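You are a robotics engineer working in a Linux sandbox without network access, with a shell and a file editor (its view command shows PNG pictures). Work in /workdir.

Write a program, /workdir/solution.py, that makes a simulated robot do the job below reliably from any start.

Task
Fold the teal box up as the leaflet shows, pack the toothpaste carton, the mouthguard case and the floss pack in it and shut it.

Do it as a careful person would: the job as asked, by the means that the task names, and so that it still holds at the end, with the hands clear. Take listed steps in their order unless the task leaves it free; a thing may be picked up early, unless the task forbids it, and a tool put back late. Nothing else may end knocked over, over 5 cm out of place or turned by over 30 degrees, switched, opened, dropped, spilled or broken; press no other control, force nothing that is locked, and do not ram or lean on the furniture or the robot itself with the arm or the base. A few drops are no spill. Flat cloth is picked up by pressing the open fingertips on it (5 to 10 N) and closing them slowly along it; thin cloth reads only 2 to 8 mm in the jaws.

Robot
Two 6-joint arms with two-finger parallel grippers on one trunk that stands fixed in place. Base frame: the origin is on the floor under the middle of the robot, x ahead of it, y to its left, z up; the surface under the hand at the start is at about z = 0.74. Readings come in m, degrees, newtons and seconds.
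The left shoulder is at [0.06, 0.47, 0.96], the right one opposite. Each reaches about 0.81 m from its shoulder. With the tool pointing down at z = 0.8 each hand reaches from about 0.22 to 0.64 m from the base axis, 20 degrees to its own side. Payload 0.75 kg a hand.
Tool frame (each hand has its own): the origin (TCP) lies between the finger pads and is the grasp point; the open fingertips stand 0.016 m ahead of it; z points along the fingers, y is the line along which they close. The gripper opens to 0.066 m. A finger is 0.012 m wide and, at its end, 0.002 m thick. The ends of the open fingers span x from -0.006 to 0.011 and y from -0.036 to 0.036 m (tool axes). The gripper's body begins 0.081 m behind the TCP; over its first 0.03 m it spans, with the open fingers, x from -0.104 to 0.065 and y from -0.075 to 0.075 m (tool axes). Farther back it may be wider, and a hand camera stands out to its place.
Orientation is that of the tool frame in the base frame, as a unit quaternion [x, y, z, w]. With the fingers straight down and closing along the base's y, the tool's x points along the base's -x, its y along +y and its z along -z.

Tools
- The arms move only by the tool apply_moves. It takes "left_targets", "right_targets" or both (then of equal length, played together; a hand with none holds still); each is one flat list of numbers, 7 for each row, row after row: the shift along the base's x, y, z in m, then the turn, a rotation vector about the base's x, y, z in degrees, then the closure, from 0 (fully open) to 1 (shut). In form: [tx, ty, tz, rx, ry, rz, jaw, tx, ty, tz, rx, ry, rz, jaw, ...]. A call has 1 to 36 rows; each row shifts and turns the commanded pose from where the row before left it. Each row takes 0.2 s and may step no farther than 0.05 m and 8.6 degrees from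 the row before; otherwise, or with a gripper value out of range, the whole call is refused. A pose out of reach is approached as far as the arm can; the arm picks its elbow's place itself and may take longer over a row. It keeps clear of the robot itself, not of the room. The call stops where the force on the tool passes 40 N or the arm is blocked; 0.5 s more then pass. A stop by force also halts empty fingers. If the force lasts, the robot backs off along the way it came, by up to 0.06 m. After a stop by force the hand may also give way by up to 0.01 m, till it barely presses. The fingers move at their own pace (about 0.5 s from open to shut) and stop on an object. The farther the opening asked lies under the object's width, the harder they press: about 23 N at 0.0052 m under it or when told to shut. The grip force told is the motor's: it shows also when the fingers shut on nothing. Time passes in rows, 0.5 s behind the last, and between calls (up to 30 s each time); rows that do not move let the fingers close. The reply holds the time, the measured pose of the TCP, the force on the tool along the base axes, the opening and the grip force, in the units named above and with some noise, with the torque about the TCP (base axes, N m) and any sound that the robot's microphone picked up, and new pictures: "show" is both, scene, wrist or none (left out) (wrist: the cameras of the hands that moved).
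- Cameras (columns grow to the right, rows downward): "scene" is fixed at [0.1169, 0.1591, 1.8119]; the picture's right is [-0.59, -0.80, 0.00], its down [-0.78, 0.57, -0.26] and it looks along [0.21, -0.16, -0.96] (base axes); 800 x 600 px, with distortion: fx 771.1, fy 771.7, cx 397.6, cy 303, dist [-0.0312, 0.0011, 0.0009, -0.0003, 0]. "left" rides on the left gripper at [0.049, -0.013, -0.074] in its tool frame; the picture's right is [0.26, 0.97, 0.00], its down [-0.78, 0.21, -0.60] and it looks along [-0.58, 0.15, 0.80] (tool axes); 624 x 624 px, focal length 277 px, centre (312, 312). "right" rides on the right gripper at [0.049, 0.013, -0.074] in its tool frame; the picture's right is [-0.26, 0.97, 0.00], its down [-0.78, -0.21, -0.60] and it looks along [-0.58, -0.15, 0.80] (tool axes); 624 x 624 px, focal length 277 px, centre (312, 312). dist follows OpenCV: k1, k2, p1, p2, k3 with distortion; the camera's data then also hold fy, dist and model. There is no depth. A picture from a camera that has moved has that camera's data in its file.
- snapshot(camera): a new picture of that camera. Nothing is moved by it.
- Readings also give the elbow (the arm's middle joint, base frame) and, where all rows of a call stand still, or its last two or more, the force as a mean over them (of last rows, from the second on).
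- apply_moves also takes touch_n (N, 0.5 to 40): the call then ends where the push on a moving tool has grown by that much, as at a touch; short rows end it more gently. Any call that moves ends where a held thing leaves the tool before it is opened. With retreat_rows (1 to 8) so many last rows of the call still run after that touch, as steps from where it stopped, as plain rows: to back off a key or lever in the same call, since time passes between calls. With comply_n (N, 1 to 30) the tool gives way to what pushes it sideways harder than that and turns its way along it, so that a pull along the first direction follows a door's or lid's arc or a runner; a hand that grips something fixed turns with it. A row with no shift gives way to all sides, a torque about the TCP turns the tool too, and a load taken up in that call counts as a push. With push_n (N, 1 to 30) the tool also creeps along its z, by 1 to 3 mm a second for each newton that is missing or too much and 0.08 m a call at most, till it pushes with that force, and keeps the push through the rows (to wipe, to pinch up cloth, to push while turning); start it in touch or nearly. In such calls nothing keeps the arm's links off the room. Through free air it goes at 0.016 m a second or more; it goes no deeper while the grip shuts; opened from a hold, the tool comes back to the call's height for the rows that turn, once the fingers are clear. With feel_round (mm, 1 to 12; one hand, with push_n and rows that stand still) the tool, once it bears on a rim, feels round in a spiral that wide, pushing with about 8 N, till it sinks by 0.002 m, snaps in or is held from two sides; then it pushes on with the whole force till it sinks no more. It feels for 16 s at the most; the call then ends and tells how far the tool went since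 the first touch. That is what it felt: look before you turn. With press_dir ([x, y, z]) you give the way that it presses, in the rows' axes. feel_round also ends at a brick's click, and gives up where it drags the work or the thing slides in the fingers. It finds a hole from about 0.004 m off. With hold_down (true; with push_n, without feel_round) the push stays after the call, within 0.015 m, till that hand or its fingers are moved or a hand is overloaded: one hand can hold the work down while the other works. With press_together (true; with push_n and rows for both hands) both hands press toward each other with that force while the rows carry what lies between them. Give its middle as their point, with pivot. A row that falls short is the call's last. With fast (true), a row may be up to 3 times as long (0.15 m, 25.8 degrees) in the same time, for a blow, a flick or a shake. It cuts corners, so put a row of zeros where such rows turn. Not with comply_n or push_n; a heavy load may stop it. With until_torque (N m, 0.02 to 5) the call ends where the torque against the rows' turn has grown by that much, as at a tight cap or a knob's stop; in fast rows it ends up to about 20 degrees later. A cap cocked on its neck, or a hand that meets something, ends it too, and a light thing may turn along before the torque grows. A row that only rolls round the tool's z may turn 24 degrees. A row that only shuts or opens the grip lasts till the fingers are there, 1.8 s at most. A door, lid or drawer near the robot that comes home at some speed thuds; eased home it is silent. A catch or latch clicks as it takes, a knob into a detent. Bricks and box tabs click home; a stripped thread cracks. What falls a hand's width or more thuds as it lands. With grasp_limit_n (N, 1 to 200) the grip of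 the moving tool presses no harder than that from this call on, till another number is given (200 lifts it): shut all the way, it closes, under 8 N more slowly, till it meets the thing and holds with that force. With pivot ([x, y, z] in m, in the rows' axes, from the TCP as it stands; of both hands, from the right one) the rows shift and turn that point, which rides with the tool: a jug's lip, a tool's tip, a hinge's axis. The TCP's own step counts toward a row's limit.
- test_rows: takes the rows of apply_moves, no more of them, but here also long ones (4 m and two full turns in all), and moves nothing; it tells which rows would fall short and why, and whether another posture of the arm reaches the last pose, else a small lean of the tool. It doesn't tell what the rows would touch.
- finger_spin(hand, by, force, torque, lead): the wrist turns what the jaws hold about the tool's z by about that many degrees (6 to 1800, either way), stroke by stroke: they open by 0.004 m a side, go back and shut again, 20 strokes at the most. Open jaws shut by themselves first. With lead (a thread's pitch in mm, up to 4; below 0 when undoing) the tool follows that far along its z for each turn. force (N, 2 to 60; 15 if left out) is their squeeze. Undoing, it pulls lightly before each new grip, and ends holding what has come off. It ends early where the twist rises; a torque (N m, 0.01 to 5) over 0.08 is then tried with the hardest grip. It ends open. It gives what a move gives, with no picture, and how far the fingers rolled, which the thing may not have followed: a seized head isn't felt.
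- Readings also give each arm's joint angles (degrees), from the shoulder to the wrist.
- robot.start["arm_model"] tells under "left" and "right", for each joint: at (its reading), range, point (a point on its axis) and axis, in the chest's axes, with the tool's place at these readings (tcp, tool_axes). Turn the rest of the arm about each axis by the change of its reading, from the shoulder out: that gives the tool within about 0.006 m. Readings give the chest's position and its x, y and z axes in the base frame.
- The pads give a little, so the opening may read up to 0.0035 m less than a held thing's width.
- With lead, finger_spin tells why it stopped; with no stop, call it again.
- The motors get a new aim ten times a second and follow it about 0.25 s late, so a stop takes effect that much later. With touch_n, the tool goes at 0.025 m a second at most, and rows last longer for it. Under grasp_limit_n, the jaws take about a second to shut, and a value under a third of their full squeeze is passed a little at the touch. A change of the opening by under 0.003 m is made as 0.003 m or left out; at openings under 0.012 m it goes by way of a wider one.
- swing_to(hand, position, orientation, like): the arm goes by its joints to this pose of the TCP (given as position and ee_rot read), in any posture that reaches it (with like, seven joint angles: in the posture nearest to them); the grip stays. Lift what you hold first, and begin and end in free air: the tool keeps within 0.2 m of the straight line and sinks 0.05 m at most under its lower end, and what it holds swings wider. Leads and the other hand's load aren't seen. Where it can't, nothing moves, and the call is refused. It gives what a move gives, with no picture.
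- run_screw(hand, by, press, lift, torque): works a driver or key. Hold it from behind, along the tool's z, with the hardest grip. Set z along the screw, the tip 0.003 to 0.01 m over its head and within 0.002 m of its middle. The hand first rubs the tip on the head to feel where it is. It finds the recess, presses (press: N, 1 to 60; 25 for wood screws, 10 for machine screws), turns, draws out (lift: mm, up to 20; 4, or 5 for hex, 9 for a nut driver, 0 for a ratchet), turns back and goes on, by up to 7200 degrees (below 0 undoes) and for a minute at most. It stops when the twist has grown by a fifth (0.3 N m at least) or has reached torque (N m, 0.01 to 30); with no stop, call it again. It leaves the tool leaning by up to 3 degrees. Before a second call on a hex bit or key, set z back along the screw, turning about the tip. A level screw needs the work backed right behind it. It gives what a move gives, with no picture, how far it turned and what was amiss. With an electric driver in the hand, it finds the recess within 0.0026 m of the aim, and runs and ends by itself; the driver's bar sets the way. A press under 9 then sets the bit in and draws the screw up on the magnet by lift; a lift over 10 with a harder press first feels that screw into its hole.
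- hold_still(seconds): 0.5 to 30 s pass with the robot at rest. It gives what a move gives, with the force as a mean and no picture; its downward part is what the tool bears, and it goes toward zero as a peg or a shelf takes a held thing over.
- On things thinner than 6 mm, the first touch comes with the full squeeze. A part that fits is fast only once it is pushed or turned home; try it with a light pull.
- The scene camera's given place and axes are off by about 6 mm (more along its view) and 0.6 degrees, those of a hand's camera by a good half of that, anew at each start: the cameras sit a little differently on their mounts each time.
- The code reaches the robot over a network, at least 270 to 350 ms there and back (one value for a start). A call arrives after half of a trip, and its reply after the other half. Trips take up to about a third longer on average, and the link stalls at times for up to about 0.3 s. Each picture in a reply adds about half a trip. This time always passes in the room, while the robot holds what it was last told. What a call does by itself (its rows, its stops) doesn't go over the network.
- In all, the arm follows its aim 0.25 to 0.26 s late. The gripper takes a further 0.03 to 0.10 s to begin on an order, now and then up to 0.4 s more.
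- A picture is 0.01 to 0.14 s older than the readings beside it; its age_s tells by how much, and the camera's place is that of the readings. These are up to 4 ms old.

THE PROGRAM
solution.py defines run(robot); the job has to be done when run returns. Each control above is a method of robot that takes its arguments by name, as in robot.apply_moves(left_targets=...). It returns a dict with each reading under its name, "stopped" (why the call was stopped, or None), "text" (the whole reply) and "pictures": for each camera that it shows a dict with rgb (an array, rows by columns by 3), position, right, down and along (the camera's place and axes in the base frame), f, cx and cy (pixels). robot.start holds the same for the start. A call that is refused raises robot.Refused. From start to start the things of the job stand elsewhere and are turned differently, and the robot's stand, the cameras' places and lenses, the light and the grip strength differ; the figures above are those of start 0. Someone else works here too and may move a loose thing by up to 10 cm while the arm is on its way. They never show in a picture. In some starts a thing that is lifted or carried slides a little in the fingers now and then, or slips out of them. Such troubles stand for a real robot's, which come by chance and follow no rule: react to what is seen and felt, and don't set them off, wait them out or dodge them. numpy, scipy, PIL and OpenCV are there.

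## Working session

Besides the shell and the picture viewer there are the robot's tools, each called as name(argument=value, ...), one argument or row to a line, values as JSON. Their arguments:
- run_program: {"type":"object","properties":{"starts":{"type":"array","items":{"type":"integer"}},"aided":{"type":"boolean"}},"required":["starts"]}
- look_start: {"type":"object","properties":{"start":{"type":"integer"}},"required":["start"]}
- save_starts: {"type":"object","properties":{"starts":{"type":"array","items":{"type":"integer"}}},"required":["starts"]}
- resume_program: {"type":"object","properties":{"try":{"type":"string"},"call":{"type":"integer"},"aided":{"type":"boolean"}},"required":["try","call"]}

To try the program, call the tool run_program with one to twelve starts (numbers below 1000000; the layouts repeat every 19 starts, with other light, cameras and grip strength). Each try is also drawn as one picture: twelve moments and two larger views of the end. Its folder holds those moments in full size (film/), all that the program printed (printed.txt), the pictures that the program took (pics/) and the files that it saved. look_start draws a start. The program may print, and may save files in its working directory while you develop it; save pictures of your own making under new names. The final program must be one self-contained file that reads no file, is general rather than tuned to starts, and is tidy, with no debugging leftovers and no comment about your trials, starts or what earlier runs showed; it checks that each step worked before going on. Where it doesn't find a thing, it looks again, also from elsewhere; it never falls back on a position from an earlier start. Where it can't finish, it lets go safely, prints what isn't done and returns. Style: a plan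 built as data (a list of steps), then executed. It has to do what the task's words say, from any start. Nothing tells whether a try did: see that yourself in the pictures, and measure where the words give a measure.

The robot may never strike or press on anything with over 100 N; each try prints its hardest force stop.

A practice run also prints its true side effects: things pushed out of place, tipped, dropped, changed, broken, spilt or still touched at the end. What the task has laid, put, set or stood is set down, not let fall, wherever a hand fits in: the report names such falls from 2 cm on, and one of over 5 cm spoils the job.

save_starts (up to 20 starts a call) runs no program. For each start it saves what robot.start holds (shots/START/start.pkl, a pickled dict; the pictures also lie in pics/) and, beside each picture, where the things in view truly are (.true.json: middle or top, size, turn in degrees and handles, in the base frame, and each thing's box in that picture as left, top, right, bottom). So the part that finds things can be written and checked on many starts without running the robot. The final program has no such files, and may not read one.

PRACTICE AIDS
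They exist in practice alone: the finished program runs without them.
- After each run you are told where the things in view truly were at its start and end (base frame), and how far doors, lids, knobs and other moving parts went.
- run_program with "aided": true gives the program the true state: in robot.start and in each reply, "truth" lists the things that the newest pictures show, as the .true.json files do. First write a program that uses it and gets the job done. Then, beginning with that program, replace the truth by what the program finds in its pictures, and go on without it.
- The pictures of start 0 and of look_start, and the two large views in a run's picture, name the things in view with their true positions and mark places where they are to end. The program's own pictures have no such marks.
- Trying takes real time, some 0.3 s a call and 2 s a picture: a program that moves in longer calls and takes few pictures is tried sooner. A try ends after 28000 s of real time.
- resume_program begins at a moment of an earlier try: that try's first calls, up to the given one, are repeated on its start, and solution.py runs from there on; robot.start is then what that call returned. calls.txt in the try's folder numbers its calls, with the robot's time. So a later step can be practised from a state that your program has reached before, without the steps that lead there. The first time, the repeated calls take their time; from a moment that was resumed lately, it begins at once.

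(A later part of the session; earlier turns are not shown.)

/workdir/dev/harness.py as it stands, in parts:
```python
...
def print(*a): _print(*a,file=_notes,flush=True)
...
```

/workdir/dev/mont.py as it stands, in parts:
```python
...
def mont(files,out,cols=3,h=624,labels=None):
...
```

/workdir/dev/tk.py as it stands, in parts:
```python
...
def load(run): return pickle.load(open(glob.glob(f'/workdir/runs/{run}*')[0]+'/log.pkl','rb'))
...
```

```bash
cd /workdir; cat dev/harness.py dev/build.py dev/n.sh dev/c.py dev/pic.py dev/dry.py; ls start0 start0/pics runs/031_start0 runs/031_start0/film
```

```text
# ---- dev harness
import pickle, base64, copy, zlib, traceback
_notes=open('notes.txt','w')
_print=print
def print(*a): _print(*a,file=_notes,flush=True)
np.set_printoptions(precision=3, suppress=True, linewidth=200)
TRUE={'left side':'near side','right side':'far side','left front ear':'near front ear','right front ear':'far front ear','left back ear':'near back ear','right back ear':'far back ear','front wall':'front wall','wall top':'wall top','inner wall':'inner wall','back wall':'back wall','lid':'lid','left lid wing':'near wing','right lid wing':'far wing','lid flap':'flap'}
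SHORT=dict(zip(NAMES[1:],'ns fs nfe ffe nbe fbe front top inner back lid nw fw flap'.split()))
def truth_of(things):
    T={t['name']:t for t in things}
    ang={TRUE[n[9:]]:t['now'] for n,t in T.items() if n[9:] in TRUE}
    b=T.get('teal box')
    return (np.array([*b['centre'][:2],b['yaw'],b['tilt']]) if b else None),ang
def state_of(rig):
    return copy.deepcopy(dict(tracker=rig.tracker.__dict__,arms={h:{k:v for k,v in a.__dict__.items() if k!='tracker'} for h,a in rig.arms.items()},
        rest={k:v for k,v in rig.__dict__.items() if k not in('robot','tracker','arms','reply','log','marks','calls','seen','known')}))
def restore(rig,st):
    rig.tracker.__dict__.update(st['tracker']); rig.__dict__.update(st['rest'])
    for h,a in rig.arms.items(): a.__dict__.update(st['arms'][h])
class DevRig(Rig):
    def __init__(s,robot):
        super().__init__(robot); s.log=[('start',robot.start,None)]; s.marks={}; s.calls=0; s.known={}
    def call(s,control,**a):
        before=state_of(s); r=super().call(control,**a); s.calls+=1; r['args']=(control,a); s.log.append((s.calls,r,before))
        txt=r['text']; s.known.update(truth_of(r.get('truth') or [])[1])
        if r.get('stopped'): print(s.calls,'STOP',r['stopped'][:150])
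        if 'out of reach' in txt: print(s.calls,'REACH',txt.split('out of reach')[1].split('\n')[0][35:])
        if 'sound' in txt.lower(): print(s.calls,'SOUND',txt.lower().split('sound')[1].split('\n')[0])
        return r
    def move(s,*a,**k):
        if WATCH: k['options']={**(k.get('options') or {}),'show':'wrist'} if k.get('pressing') else k.get('options')
        ok=super().move(*a,**k)
        if k.get('pressing') and WATCH and getattr(s,'loud',True):
            for h in HANDS:
                if h in k:
                    arm=s.arms[h]; print(f'  {s.calls} {h[0]} err',(s.box().frame[:3,:3].T@(arm.here().position-arm.way_at(arm.goal).position)*1000).round(1),'F',arm.force.round().astype(int),f'w={arm.width:.1f} f={s.reply[h+"_finger_force"]}',s.tell())
        return ok
    def tell(s,est=False):
        r=s.reply
        p,a=truth_of(r.get('truth') or []); out=''; a=s.known
        if p is not None: out+=(f'd{((s.tracker.x[POSE]-p[:3])*[1000,1000,1]).round(1)}' if est else f'{p}')
        for n in NAMES[1:]:
            if n in a and (abs(a[n])>1.5 or est and abs(s.tracker.angle(n))>2): out+=f' {SHORT[n]}={a[n]:.0f}'+(f'({s.tracker.angle(n):.0f})' if est and abs(s.tracker.angle(n)-a[n])>1.5 else '')
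        return out
def note(rig,text): print(' ',rig.calls,text,rig.tell())
_update=Tracker.update
def run(robot):
    rig=DevRig(robot); first=0
    def update(t,p):
        sh=_update(t,p); e=rig.tell(True)
        if WATCH or sh<0.85 or '(' in e: print(f'  {rig.calls} see {p.camera} {sh:.2f}',e)
        return sh
    Tracker.update=update
    if RESUME:
        first,rig.calls,st=pickle.loads(zlib.decompress(base64.b64decode(RESUME))); restore(rig,st)
        if 'left_position' in robot.start:
            for a in rig.arms.values(): a.read(robot.start)
    try:
        for i,(f,*a) in list(enumerate(PLAN))[first:LAST]:
            rig.marks[i]=(rig.calls,state_of(rig)); print(f"== {i} {f.__name__} call {rig.calls} t={rig.reply.get('time_s')}")
            f(rig,*a)
        rig.marks[i+1]=(rig.calls,state_of(rig)); print(f"== {i+1} END call {rig.calls}",rig.tracker.x[POSE])
    except Exception: traceback.print_exc(file=_notes,limit=-2); _notes.flush()
    finally:
        pickle.dump(rig.marks,open('marks.pkl','wb')); pickle.dump(rig.log,open('log.pkl','wb'))
"""build.py [--from RUN STEP [AS]] [--last N] [--watch]"""
import sys,glob,pickle,zlib,base64
a=sys.argv[1:]; src=''.join(open(f).read() for f in sorted(glob.glob('/workdir/src/?_*.py')))
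res=None
if '--from' in a:
    i=a.index('--from'); d=sorted(glob.glob(f'/workdir/runs/{a[i+1]}*'))[0]; k=int(a[i+2]); calls,st=pickle.load(open(d+'/marks.pkl','rb'))[k]
    if len(a)>i+3 and a[i+3].isdigit(): k=int(a[i+3])
    res=base64.b64encode(zlib.compress(pickle.dumps((k,calls,st)))).decode(); print('resume',d.split('/')[-1],'call',calls)
last=int(a[a.index('--last')+1]) if '--last' in a else None
open('/workdir/solution.py','w').write(src+f'\nRESUME={res!r}\nLAST={last}\nWATCH={"--watch" in a}\n'+open('/workdir/dev/harness.py').read())
#!/bin/bash
# n.sh [run] : notes of a run (default the last), without box poses
r=${1:-$(ls -d /workdir/runs/* | tail -1 | sed 's/.*\/\([0-9]*\)_.*/\1/')}
for d in /workdir/runs/$r*; do echo "## $(basename $d)"; sed -E 's/\[ *0\.[0-9]+ +-?0\.[0-9]+ +-?[0-9]+\. +0\. +\]//; s/ +/ /g; s/\[ /[/g' $d/notes.txt | cut -c1-${W:-130}; done
"""c.py run first last [hand]: calls in brief"""
import sys,glob,pickle,numpy as np
np.set_printoptions(precision=3,suppress=True,linewidth=200)
L=pickle.load(open(sorted(glob.glob(f'/workdir/runs/{sys.argv[1]}*'))[0]+'/log.pkl','rb'))
for n,r,st in L[1:]:
    if int(sys.argv[2])<=n<=int(sys.argv[3]):
        c,a=r['args']
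        for h in ('left','right'):
            if h+'_targets' in a:
                T=np.reshape(a[h+'_targets'],(-1,7))
                print(n,h[0],len(T),'rows p',np.array(r[h+'_position']),'q',np.round(np.delete(r[h+'_joint angles'],2)).astype(int),'F',np.round(r[h+'_contact_force']).astype(int),'w',round(r[h+'_grip_width']*1000,1),(r['stopped'] or '')[:45])
                if len(sys.argv)>4: print((T*[1000,1000,1000,1,1,1,1]).round(1)[:int(sys.argv[4])])
"""pic.py cols height  run:call:cam[:l,t,r,b] ...  (cam l/r/s; run may be left out to repeat)"""
import sys,glob,pickle,cv2,numpy as np
sys.path.insert(0,'/workdir/dev')
from mont import mont
import os
if os.path.exists('/workdir/v/a.png'): os.remove('/workdir/v/a.png')
logs={};ims=[];labs=[];run=None;crop={}
for a in sys.argv[3:]:
    p=a.split(':'); run=p[0] or run; cam={'l':'left','r':'right','s':'scene'}[p[2]]
    if run not in logs: logs[run]=pickle.load(open(sorted(glob.glob(f'/workdir/runs/{run}*'))[0]+'/log.pkl','rb'))
    if len(p)>3: crop[cam]=[int(v) for v in p[3].split(',')]
    for n in p[1].split(','):
        r=[e for e in logs[run] if str(e[0])==n][0][1]; im=r['pictures'][cam]['rgb'][...,::-1]
        if cam in crop: c=crop[cam]; im=im[c[1]:c[3],c[0]:c[2]]
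        ims.append(im.copy()); labs.append(f'{run} {n}')
mont(ims,'/workdir/v/a.png',int(sys.argv[1]),int(sys.argv[2]),labs)
"""kinematic dry run: perfect robot, no pictures; reports limits and clearances"""
import sys,glob,itertools
for f in sorted(glob.glob('/workdir/src/?_*.py')): exec(open(f).read())
np.set_printoptions(precision=3, suppress=True, linewidth=200)
BOXES=[(-35,35,-75,75,-111,-78),(-30,30,-38,38,-150,-111),(-125,-30,-25,25,-150,-85),(30,67,-28,28,-105,-72),(-35,35,-35,35,-235,-150)]
def cloud():
    P=[]
    for b in BOXES:
        g=np.array(list(itertools.product(*[np.linspace(b[2*i],b[2*i+1],max(2,int((b[2*i+1]-b[2*i])/12)+1)) for i in range(3)])))
        P.append(g[np.any([(g[:,i]==b[2*i])|(g[:,i]==b[2*i+1]) for i in range(3)],0)])
    return np.vstack(P)/1000
BODY=cloud()
from scipy.spatial import cKDTree
class Fake:
    class Refused(Exception): pass
    def __init__(s):
        s.q={'left':np.array([-51.8,16.3,78.8,0,85.5,-51.8]),'right':np.array([29,16.6,81.3,0,82.8,28.9])}; s.w={h:0.066 for h in HANDS}; s.t=0; s.worst={}; s.start=s.rep(); s.tag=''
    def rep(s):
        r={"truth":None,"stopped":None,'text':'','time_s':s.t}
        for h in HANDS:
            r[h+'_joint angles']=np.insert(s.q[h]*JOINT_SIGN[h],2,0); r[h+'_position']=forward(h,s.q[h])[0][:3,3]; r[h+'_grip_width']=s.w[h]; r[h+'_contact_force']=[0,0,0]; r[h+'_finger_force']=10
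        return r
    def note(s,k,v,lim):
        if v<lim and v<s.worst.get(k,(1e9,))[0]: s.worst[k]=(round(float(v),1),s.n)
    n=0; hold=None
    def apply_moves(s,left_targets=None,right_targets=None,**kw):
        T={h:np.reshape(v,(-1,7)) for h,v in zip(HANDS,(left_targets,right_targets)) if v is not None}; s.n+=1
        for i in range(len(next(iter(T.values())))):
            s.t+=0.2
            for h in T:
                f=nudged(forward(h,s.q[h])[0],T[h][i,:6]); q=inverse(h,f,s.q[h]); s.note(h[0]+' jump',-np.abs(q-s.q[h]).max(),-20); s.q[h]=q; s.w[h]=s.w[h] if kw.get('grasp_limit_n') in (8,12) or (s.hold==T[h][i,6]) else 0.066*(1-T[h][i,6]); s.hold=T[h][i,6] if kw.get('grasp_limit_n') in (8,12) or s.hold==T[h][i,6] else None
                for j in range(6): s.note(f'{h[0]} q{j+1}',min(q[j]-JOINT_LOW[j],JOINT_HIGH[j]-q[j]),4)
                s.note(h[0]+' sing',abs(q[4]),12)
            P={h:apply(forward(h,s.q[h])[0],BODY) for h in HANDS}
            s.note('hands',cKDTree(P['left']).query(P['right'])[0].min()*1000,40)
            F=s.rig.tracker.frames()
            for h in T:
                p=P[h]; s.note(h[0]+' table',(p[:,2].min()-TABLE)*1000,15)
                s.note(h[0]+' plate',np.maximum(p[:,0]-0.18,p[:,2]-0.833).min()*1000,15)
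                s.note(h[0]+' leaflet',((0.51-p[:,0])*cos(31)+(p[:,2]-TABLE)*sin(31)).min()*1000,15)
                for k in range(1,15):
                    if F[k][2,2]<0.95 or F[k][2,3]>TABLE+0.01:
                        l=(p-F[k][:3,3])@F[k][:3,:3]; s.note(f'{h[0]} {NAMES[k]}',(l@PLANES[k,:,:3].T-PLANES[k,:,3]).max(1).min()*1000,10)
        s.t+=0.85
        return s.rep()
    def hold_still(s,seconds): s.t+=seconds; return s.rep()
STIFFNESS=STIFFNESS*1e6; DEAD_BAND=DEAD_BAND*0; SAG=SAG*0
def look(rig,cam):
    for n in NAMES[1:]: rig.tracker.expect(n,rig.tracker.angle(n),1)
    return 1
Rig.look=look
def find_box(rig,*a,**k): rig.park(*HANDS); look(rig,0)
def note(*a): pass
def truth_of(a): return None,{}
def measure(rig,name,*a):
    rig.park(*HANDS); rig.tracker.expect(name,90,1); return 120
fake=Fake(); rig=Rig(fake); fake.rig=rig; rig.tracker.x[POSE]=0.35,0.2,-20
for i,(f,*a) in enumerate(PLAN):
    fake.worst={}; fake.n=0
    if i==0: rig.park(*HANDS)
    else: f(rig,*a)
    print(i,f.__name__,f't={fake.t:.0f}',fake.worst)
runs/031_start0:
calls.txt
film
film.png
log.pkl
marks.pkl
notes.txt
pics
printed.txt
solution.py

runs/031_start0/film:
00_0s.png
01_11s.png
02_27s.png
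03_49s.png
04_61s.png
05_78s.png
06_90s.png
07_107s.png
08_129s.png
09_156s.png
10_181s.png
11_202s.png

start0:
pics

start0/pics:
000_left.json
000_left.png
000_right.json
000_right.png
000_scene.json
000_scene.png
```

View /workdir/start0/pics/000_scene.png

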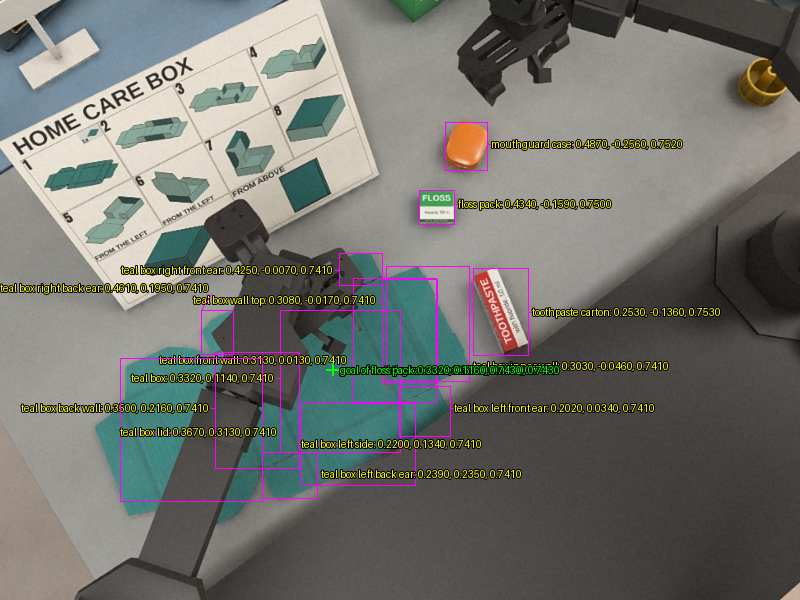

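```bash
cd /workdir; dev/n.sh 031; cat runs/031_start0/printed.txt | head -30
```

```text
## 031_start0
== 0 get_ready call 0 t=0.0
== 1 slide_box call 3 t=None
== 2 fold_up call 9 t=None
 20 w 64.0 2:64/11 8:64/10 11:63/11 14:43/0 fs=2
 24 rest 4 fs=2
 34 w 63.5 2:63/7 8:63/6 11:63/7 14:62/7 17:62/6 24:60/7 33:45/0 fs=15
 38 rest 14 fs=15
 48 w 65.0 2:64/7 8:64/6 11:63/7 14:62/7 17:62/6 24:59/5 33:48/2 fs=47
 51 see scene 1.00 d[8.1 11. -0.9] fs=23(20)
 52 rest 20 fs=23
 63 w 62.7 2:62/7 8:61/6 11:60/6 14:59/7 17:58/7 24:55/6 33:44/6 42:44/7 fs=67
65 STOP stopped in row 4 (left hand): the held thing left the tool; the commanded pose is now the measured one
 67 see scene 1.00 d[8.2 10.7 -0.5] fs=57(32)
 68 rest 32 fs=32
75 STOP stopped in row 1 (left hand): the held thing left the tool; the commanded pose is now the measured one
 77 0,44:46/4/40 0,26:28/3/56 0,7:7/2/79 46,7:7/3/124 fs=125
 80 see scene 0.99 d[8.3 10.8 -0.4] fs=69(75)
 91 38,66.0:65/0/75 40,50:49/0/95 40,35:34/0/111 40,20:20/0/123 40,5:8/7/137 fs=138 ffe=-4 fbe=-5
 95 see scene 0.99 d[8.1 10.5 -0.9] fs=80(75)
 95 measured far side 80.0 fs=80
== 3 slide_box call 95 t=None
97 REACH row 3 (row 3: the arm would meet the robot's body; short by 0.004 m and 0.0 degrees)
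Traceback (most recent call last):
 File "solution.py", line 953, in move
 ok=super().move(*a,**k)
 File "solution.py", line 667, in move
 raise Trouble("a place is out of reach")
<run_path>.Trouble: a place is out of reach
## 031_start1
== 0 get_ready call 0 t=0.0
== 1 slide_box call 3 t=None
== 2 fold_up call 3 t=None
 14 w 64.9 2:65/10 8:64/9 11:64/10 14:47/0 fs=2
 17 see scene 0.99 d[-3.1 0.7 0.1] fs=2(3)
 18 rest 3 fs=2
 29 w 65.1 2:65/8 8:64/6 11:64/6 14:64/5 17:64/9 24:61/6 33:59/5 42:54/5 fs=49
 32 see scene 0.99 d[-2.5 1.7 0.2] fs=22(25)
 33 rest 25 fs=22
 44 w 63.8 2:63/7 8:62/7 11:61/5 14:60/8 17:59/4 24:51/5 33:44/6 42:44/9 fs=68
 47 see scene 0.98 d[-2.7 2.2 -0.3] fs=61(34)
 48 rest 34 fs=35
 57 0,44:45/4/40 0,26:28/4/61 0,7:10/4/81 46,7:7/0/128 fs=128
 60 see scene 0.98 d[-1.4 2.1 -0.7] fs=73(75)
 71 38,66.0:64/0/73 40,50:58/12/75 40,35:56/14/76 40,20:46/0/94 40,5:10/11/139 fs=141 ffe=-10 fbe=-10
 75 see scene 0.99 d[-2.7 1.1 0.1] fs=81(75)
 75 measured far side 80.0 fs=81
== 3 slide_box call 75 t=None
79 STOP stopped in row 4 (left hand): the force on the tool passed its limit at 53 N (the readings are from after the stop); the c
Traceback (most recent call last):
 File "solution.py", line 953, in move
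 ok=super().move(*a,**k)
 File "solution.py", line 661, in move
 raise Trouble(stopped)
<run_path>.Trouble: stopped in row 4 (left hand): the force on the tool passed its limit at 53 N (the readings are from after the 
## 031_start17
== 0 get_ready call 0 t=0.0
== 1 slide_box call 3 t=None
== 2 fold_up call 9 t=None
 22 w 63.2 2:63/10 8:63/10 11:63/10 14:62/10 17:62/11 24:42/0 fs=6
 25 see scene 1.00 d[6.2 -0.8 -0.4] fs=6(8)
 26 rest 8 fs=6
 37 w 65.3 2:65/7 8:64/7 11:64/7 14:64/6 17:63/7 24:62/7 33:59/6 42:54/6 fs=54
 41 rest 28 fs=27
 52 w 63.6 2:63/7 8:61/6 11:60/6 14:59/7 17:58/7 24:55/6 33:47/5 42:42/7 fs=73
53 REACH row 1 (row 1: the arm can't take that pose from this posture; short by 0.0 m and 4.0 degrees)
 55 see scene 1.00 d[7.4 -1.2 -0.2] fs=66(35)
 56 rest 35 fs=38
 65 0,44:46/5/38 0,26:27/4/62 0,7:10/4/82 46,7:6/0/129 fs=129
66 REACH row 1 (row 1: the arm can't take that pose from this posture; short by 0.0 m and 4.0 degrees)
 68 see scene 1.00 d[7. -1.7 -0.5] fs=73(75)
70 STOP stopped in row 2 (left hand): the force on the tool passed its limit at 45 N (the readings are from after the stop); the c
Traceback (most recent call last):
 File "solution.py", line 953, in move
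 ok=super().move(*a,**k)
 File "solution.py", line 661, in move
 raise Trouble(stopped)
<run_path>.Trouble: stopped in row 2 (left hand): the force on the tool passed its limit at 45 N (the readings are from after the 
```

View /workdir/runs/031_start17/film.png

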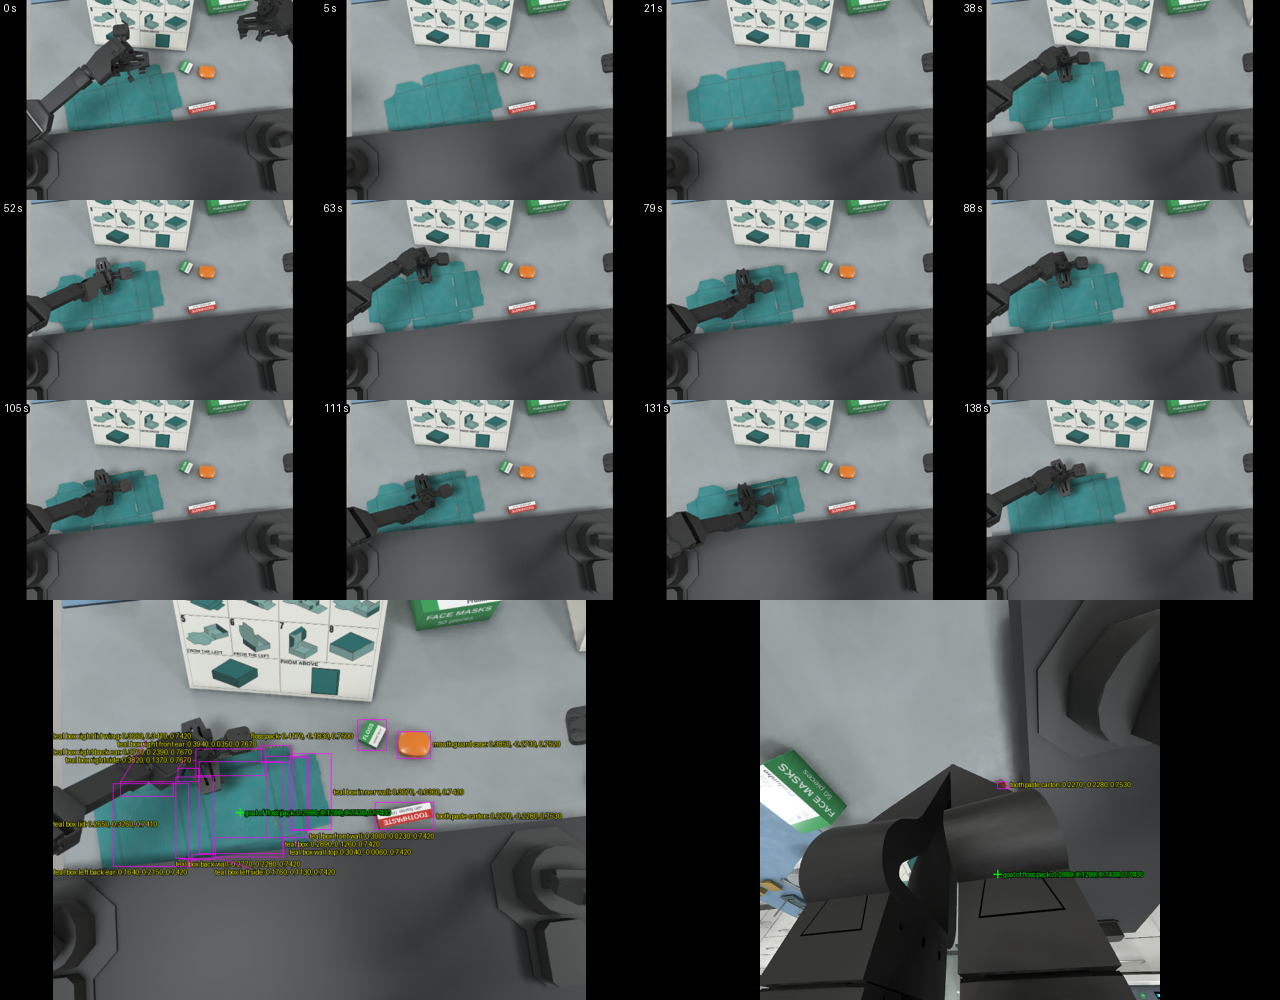

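```bash
cd /workdir; python3 dev/c.py 031_start17 57 70 | cut -c1-150; python3 dev/c.py 031_start1 76 79 6 | cut -c1-150; python3 - <<'E'
import pickle
L=pickle.load(open('/workdir/runs/031_start17/log.pkl','rb'))
for n,r,st in L:
    if n in (66,70): print(n,r['text'][:1200]); print()
E
```

```text
57 l 5 rows p [0.407 0.175 0.759] q [ 41  37  96  -2  45 -40] F [ 2  2 34] w 65.6 
58 l 1 rows p [0.402 0.176 0.76 ] q [ 41  36  98  -2  44 -39] F [15 -6 14] w 64.4 
59 l 1 rows p [0.393 0.174 0.759] q [ 42  36  98  -2  44 -39] F [ 1 -2 18] w 46.2 
60 l 1 rows p [0.392 0.174 0.759] q [ 42  35 100  -2  42 -39] F [14 -8 14] w 45.1 
61 l 1 rows p [0.385 0.173 0.759] q [ 43  35 100  -2  43 -38] F [ 5 -4 18] w 27.0 
62 l 1 rows p [0.383 0.174 0.759] q [ 43  35 101  -2  42 -38] F [14 -8 14] w 25.3 
63 l 1 rows p [0.375 0.172 0.758] q [ 44  34 102  -2  42 -37] F [ 5 -5 18] w 9.5 
64 l 10 rows p [0.364 0.164 0.76 ] q [ 64  37 120 -92  44  61] F [-1 -6 27] w 5.8 
66 l 1 rows p [0.364 0.164 0.761] q [ 64  37 120 -92  44  62] F [-1  0  1] w 7.5 
67 l 10 rows p [0.407 0.174 0.764] q [ 41  35 100  -2  39 -38] F [-4  3 -6] w 65.6 
69 l 6 rows p [0.388 0.173 0.761] q [ 43  33 104  -3  37 -35] F [ 4  1 37] w 64.4 
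70 l 8 rows p [0.388 0.173 0.766] q [ 43  32 104  -4  36 -34] F [-9  8  3] w 65.6 stopped in row 2 (left hand): the force on th
76 l 16 rows p [0.3   0.298 0.807] q [ 30   8 136  17  31 -70] F [ 2 -2  6] w 0.0 
[[ -0.   -0.   -0.   -0.    0.   -0.    0. ]
 [  3.6 -33.4 -25.   -1.8   0.2  -0.1   0. ]
 [  5.6 -31.  -29.   -1.7   2.1   0.    0.1]
 [  3.3 -31.4 -20.9  -1.2   0.    0.1   0.2]
 [  3.3 -31.3 -20.9  -1.2  -0.    0.1   0.4]
 [  3.4 -31.2 -20.8  -1.2  -0.    0.1   0.5]]
76 r 16 rows p [ 0.299 -0.022  0.808] q [ 55  31 102  39  27 -67] F [3 3 5] w 0.0 
[[ -3.2  -0.9   1.5   0.   -0.2  -0.2   0. ]
 [  6.9  37.  -20.5   2.4   1.7   0.1   0. ]
 [  2.2  36.4 -12.9   2.2   0.   -0.    0.1]
 [  2.2  36.3 -12.9   2.2  -0.   -0.    0.2]
 [  2.3  36.2 -12.9   2.2  -0.   -0.    0.2]
 [  5.6  37.9  -9.    2.6  -0.7   0.    0.3]]
77 l 3 rows p [0.304 0.295 0.767] q [ 30  16 136  22  23 -76] F [-6  4  6] w 0.0 
[[  0.9  -0.6 -12.7  -0.   -0.1   0.1   1. ]
 [  0.9  -0.6 -12.7  -0.   -0.1   0.1   1. ]
 [  5.8  -3.4 -10.7  -0.4  -0.7   0.1   1. ]]
77 r 3 rows p [ 0.304 -0.024  0.767] q [ 55  36 102  48  23 -77] F [-5 -6  6] w 0.0 
[[  3.3  -1.4 -13.3   0.1  -0.1  -0.4   1. ]
 [  1.   -0.1 -13.3   0.1  -0.1  -0.1   1. ]
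 [  3.9   4.1  -9.6   0.7  -0.5  -0.1   1. ]]
78 l 5 rows p [0.304 0.296 0.76 ] q [ 30  18 136  24  22 -78] F [-1  1 19] w 0.0 
[[-5.2  3.  -5.4  0.4  0.5 -0.1  1. ]
 [-0.3  0.2 -3.5  0.  -0.1 -0.1  1. ]
 [-2.1  1.2 -2.4  0.3  0.5 -0.   1. ]
 [-2.1  1.2 -2.4  0.3  0.5 -0.   1. ]
 [ 0.   0.   0.  -0.  -0.   0.   1. ]]
78 r 5 rows p [ 0.305 -0.021  0.765] q [ 55  37 102  51  22 -79] F [-1 -8 22] w 0.0 
[[-3.2  1.7 -2.5 -0.   0.1  0.3  1. ]
 [-0.8  0.4 -2.5 -0.   0.1  0.   1. ]
 [-0.8  0.4 -2.5 -0.   0.1  0.   1. ]
 [-2.3 -3.3 -7.4 -0.8  0.5  0.1  1. ]
 [-2.4 -3.4 -7.3 -0.8  0.5  0.1  1. ]]
79 l 15 rows p [0.314 0.295 0.761] q [ 29  19 134  22  23 -75] F [14 -3 -1] w 0.4 stopped in row 4 (left hand): the force on th
[[-0.  -0.  -0.   0.   0.   0.   1. ]
 [12.2 -1.9  1.6 -0.2 -0.3  0.9  1. ]
 [ 7.4 -0.7 -0.1 -0.   0.   0.7  1. ]
 [ 7.4 -0.7 -0.1 -0.   0.   0.7  1. ]
 [ 7.4 -0.7 -0.1 -0.   0.   0.7  1. ]
 [ 7.4 -0.8 -0.1 -0.   0.   0.7  1. ]]
79 r 15 rows p [ 0.317 -0.02   0.766] q [ 53  38  99  48  26 -78] F [10  7  0] w 0.0 stopped in row 4 (left hand): the force on th
[[-0.  -0.  -0.   0.   0.  -0.   1. ]
 [12.3 -2.5 -0.3 -0.1  0.2  0.8  1. ]
 [11.2 -0.7 -0.1  0.   0.   0.7  1. ]
 [11.2 -0.6 -0.1  0.   0.   0.7  1. ]
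 [11.2 -0.6 -0.1  0.   0.   0.7  1. ]
 [11.2 -0.6 -0.1  0.   0.   0.7  1. ]]
66 time_s: 131.3
left_position: [0.3642, 0.1638, 0.7609]
left_ee_rot: [0.612, 0.669, 0.296, 0.3]
left_contact_force: [-1.3, 0.2, 0.9]
left_mean force: [-1.84, -0.7, 1.73]
left_moment: [0.05, -0.01, 0.08]
left_grip_width: 0.0075
left_finger_force: 0.2
left_joint angles: [64.0, 36.7, 0.0, 119.8, -92.1, 44.4, 61.5]
left_elbow: [0.1591, 0.266, 1.165]
left hand out of reach, approached as far as the arm can: row 1 (row 1: the arm can't take that pose from this posture; short by 0.0 m and 4.0 degrees)
right_position: [0.2705, -0.4944, 1.0564]
right_ee_rot: [0.708, -0.706, 0.008, -0.009]
right_contact_force: [0.5, -0.4, 0.2]
right_mean force: [0.78, -0.08, -0.22]
right_moment: [0.02, -0.01, 0.0]
right_grip_width: 0.0
right_finger_force: 17.7
right_joint angles: [-6.9, -28.9, 0.0, 118.0, 0.2, 89.5, -97.0]
right_elbow: [-0.032, -0.459, 1.2509]
left joints allow a turn about the tool's z of: [230.0, -110.0]
chest position: [-0.0001, 0.0001, 0.9601]
chest axes: [[1.0, 0.0, 0.0001], [0.0, 1.0, 0.0], [-0.0001, 0.0, 1.0]]

70 time_s: 138.0
left_position: [0.3881, 0.1727, 0.7656]
left_ee_rot: [0.643, 0.763, 0.015, 0.064]
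left_contact_force: [-8.7, 7.8, 3.4]
left_moment: [-0.13, -0.15, -0.06]
left_grip_width: 0.0656
left_finger_force: 0.0
left_joint angles: [43.1, 32.4, 0.0, 104.1, -3.5, 36.4, -34.5]
left_elbow: [0.214, 0.326, 1.1811]
right_position: [0.2705, -0.4944, 1.0564]
right_ee_rot: [0.708, -0.706, 0.008, -0.009]
right_contact_force: [0.5, -1.0, 0.2]
right_moment: [-0.02, 0.0, -0.02]
right_grip_width: 0.0
right_finger_force: 17.3
right_joint angles: [-6.9, -28.9, 0.0, 118.0, 0.2, 89.5, -97.0]
right_elbow: [-0.032, -0.459, 1.2509]
left joints allow a turn about the tool's z of: [140.0, -210.0]
chest position: [0.0, 0.0001, 0.9601]
chest axes: [[1.0, 0.0, 0.0], [0.0, 1.0, 0.0], [0.0, 0.0, 1.0]]
stops so far: 1, the hardest at 45 N
stopped in row 2 (left hand): the force on the tool passed its limit at 45 N (the readings are from after the stop); the commanded pose is now the measured one
```

```bash
cd /workdir; cat dev/mont.py; ls shots/0 shots/0/pics; python3 - <<'E'
import json,glob,pickle,cv2,numpy as np,sys
sys.path.insert(0,'dev')
from mont import mont
ims=[];labs=[]
for s in (0,1,4,6,8,9,12,15):
    T=json.load(open(glob.glob(f'shots/{s}/pics/*scene.true.json')[0]))
    if s==0: print([t for t in (T if isinstance(T,list) else T['things']) if 'teal' not in t['name']])
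    im=pickle.load(open(f'shots/{s}/start.pkl','rb'))['pictures']['scene']['rgb'][...,::-1]
    for t in (T if isinstance(T,list) else T['things']):
        if t['name'] in('toothpaste carton','mouthguard case','floss pack'):
            b=t['box'] if 'box' in t else t['boxes']['scene']; cx,cy=(b[0]+b[2])//2,(b[1]+b[3])//2
            c=cv2.copyMakeBorder(im,60,60,60,60,cv2.BORDER_CONSTANT)[int(cy)+5:int(cy)+115,int(cx)+5:int(cx)+115]
            ims.append(c.copy()); labs.append(str(s))
mont(ims,'v/a.png',6,200,labs)
E
```

```text
import sys, cv2, numpy as np
def mont(files,out,cols=3,h=624,labels=None):
    ims=[]
    for i,f in enumerate(files):
        im=cv2.imread(f) if isinstance(f,str) else f
        s=h/im.shape[0]
        im=cv2.resize(im,None,fx=s,fy=s,interpolation=cv2.INTER_AREA if s<1 else cv2.INTER_CUBIC)
        lab=labels[i] if labels else (f.split('/')[-1][:-4] if isinstance(f,str) else str(i))
        cv2.putText(im,lab,(4,16),0,0.55,(0,0,0),3); cv2.putText(im,lab,(4,16),0,0.55,(0,255,255),1)
        ims.append(im)
    rows=[np.hstack(ims[i:i+cols]) for i in range(0,len(ims),cols)]
    W=max(r.shape[1] for r in rows)
    cv2.imwrite(out,np.vstack([np.pad(r,((0,0),(0,W-r.shape[1]),(0,0))) for r in rows]))
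if __name__=='__main__':
    mont(sys.argv[4:],sys.argv[1],int(sys.argv[2]),int(sys.argv[3]))
shots/0:
pics
start.pkl

shots/0/pics:
000_left.json
000_left.png
000_left.true.json
000_right.json
000_right.png
000_right.true.json
000_scene.json
000_scene.png
000_scene.true.json
[{'name': 'toothpaste carton', 'centre': [0.253, -0.136, 0.753], 'size': [0.118, 0.034, 0.027], 'yaw': -16.0, 'tilt': 0, 'foot_top_z': [0.74, 0.767], 'box': [473, 268, 528, 355]}, {'name': 'mouthguard case', 'centre': [0.487, -0.256, 0.752], 'size': [0.07, 0.056, 0.025], 'yaw': 124.0, 'tilt': 0, 'foot_top_z': [0.74, 0.765], 'box': [445, 122, 487, 170]}, {'name': 'floss pack', 'centre': [0.434, -0.159, 0.75], 'size': [0.05, 0.046, 0.02], 'yaw': -126.0, 'tilt': 0, 'foot_top_z': [0.74, 0.76], 'box': [419, 190, 454, 224]}]Traceback (most recent call last):
  File "<stdin>", line 11, in <module>
KeyError: 'boxes'
```

```bash
cd /workdir; python3 - <<'E'
import json,glob,pickle,cv2,numpy as np,sys
sys.path.insert(0,'dev')
from mont import mont
ims=[];labs=[]
for s in (0,1,4,6,8,9,12,15):
    T=json.load(open(glob.glob(f'shots/{s}/pics/*scene.true.json')[0]))
    im=pickle.load(open(f'shots/{s}/start.pkl','rb'))['pictures']['scene']['rgb'][...,::-1]
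    for t in (T if isinstance(T,list) else T['things']):
        if t['name'] in('toothpaste carton','mouthguard case','floss pack') and 'box' in t:
            b=t['box']; cx,cy=(b[0]+b[2])//2,(b[1]+b[3])//2
            c=cv2.copyMakeBorder(im,60,60,60,60,cv2.BORDER_CONSTANT)[int(cy)+5:int(cy)+115,int(cx)+5:int(cx)+115]
            ims.append(c.copy()); labs.append(str(s))
mont(ims,'v/a.png',7,170,labs)
E
```

```text
(no output)
```

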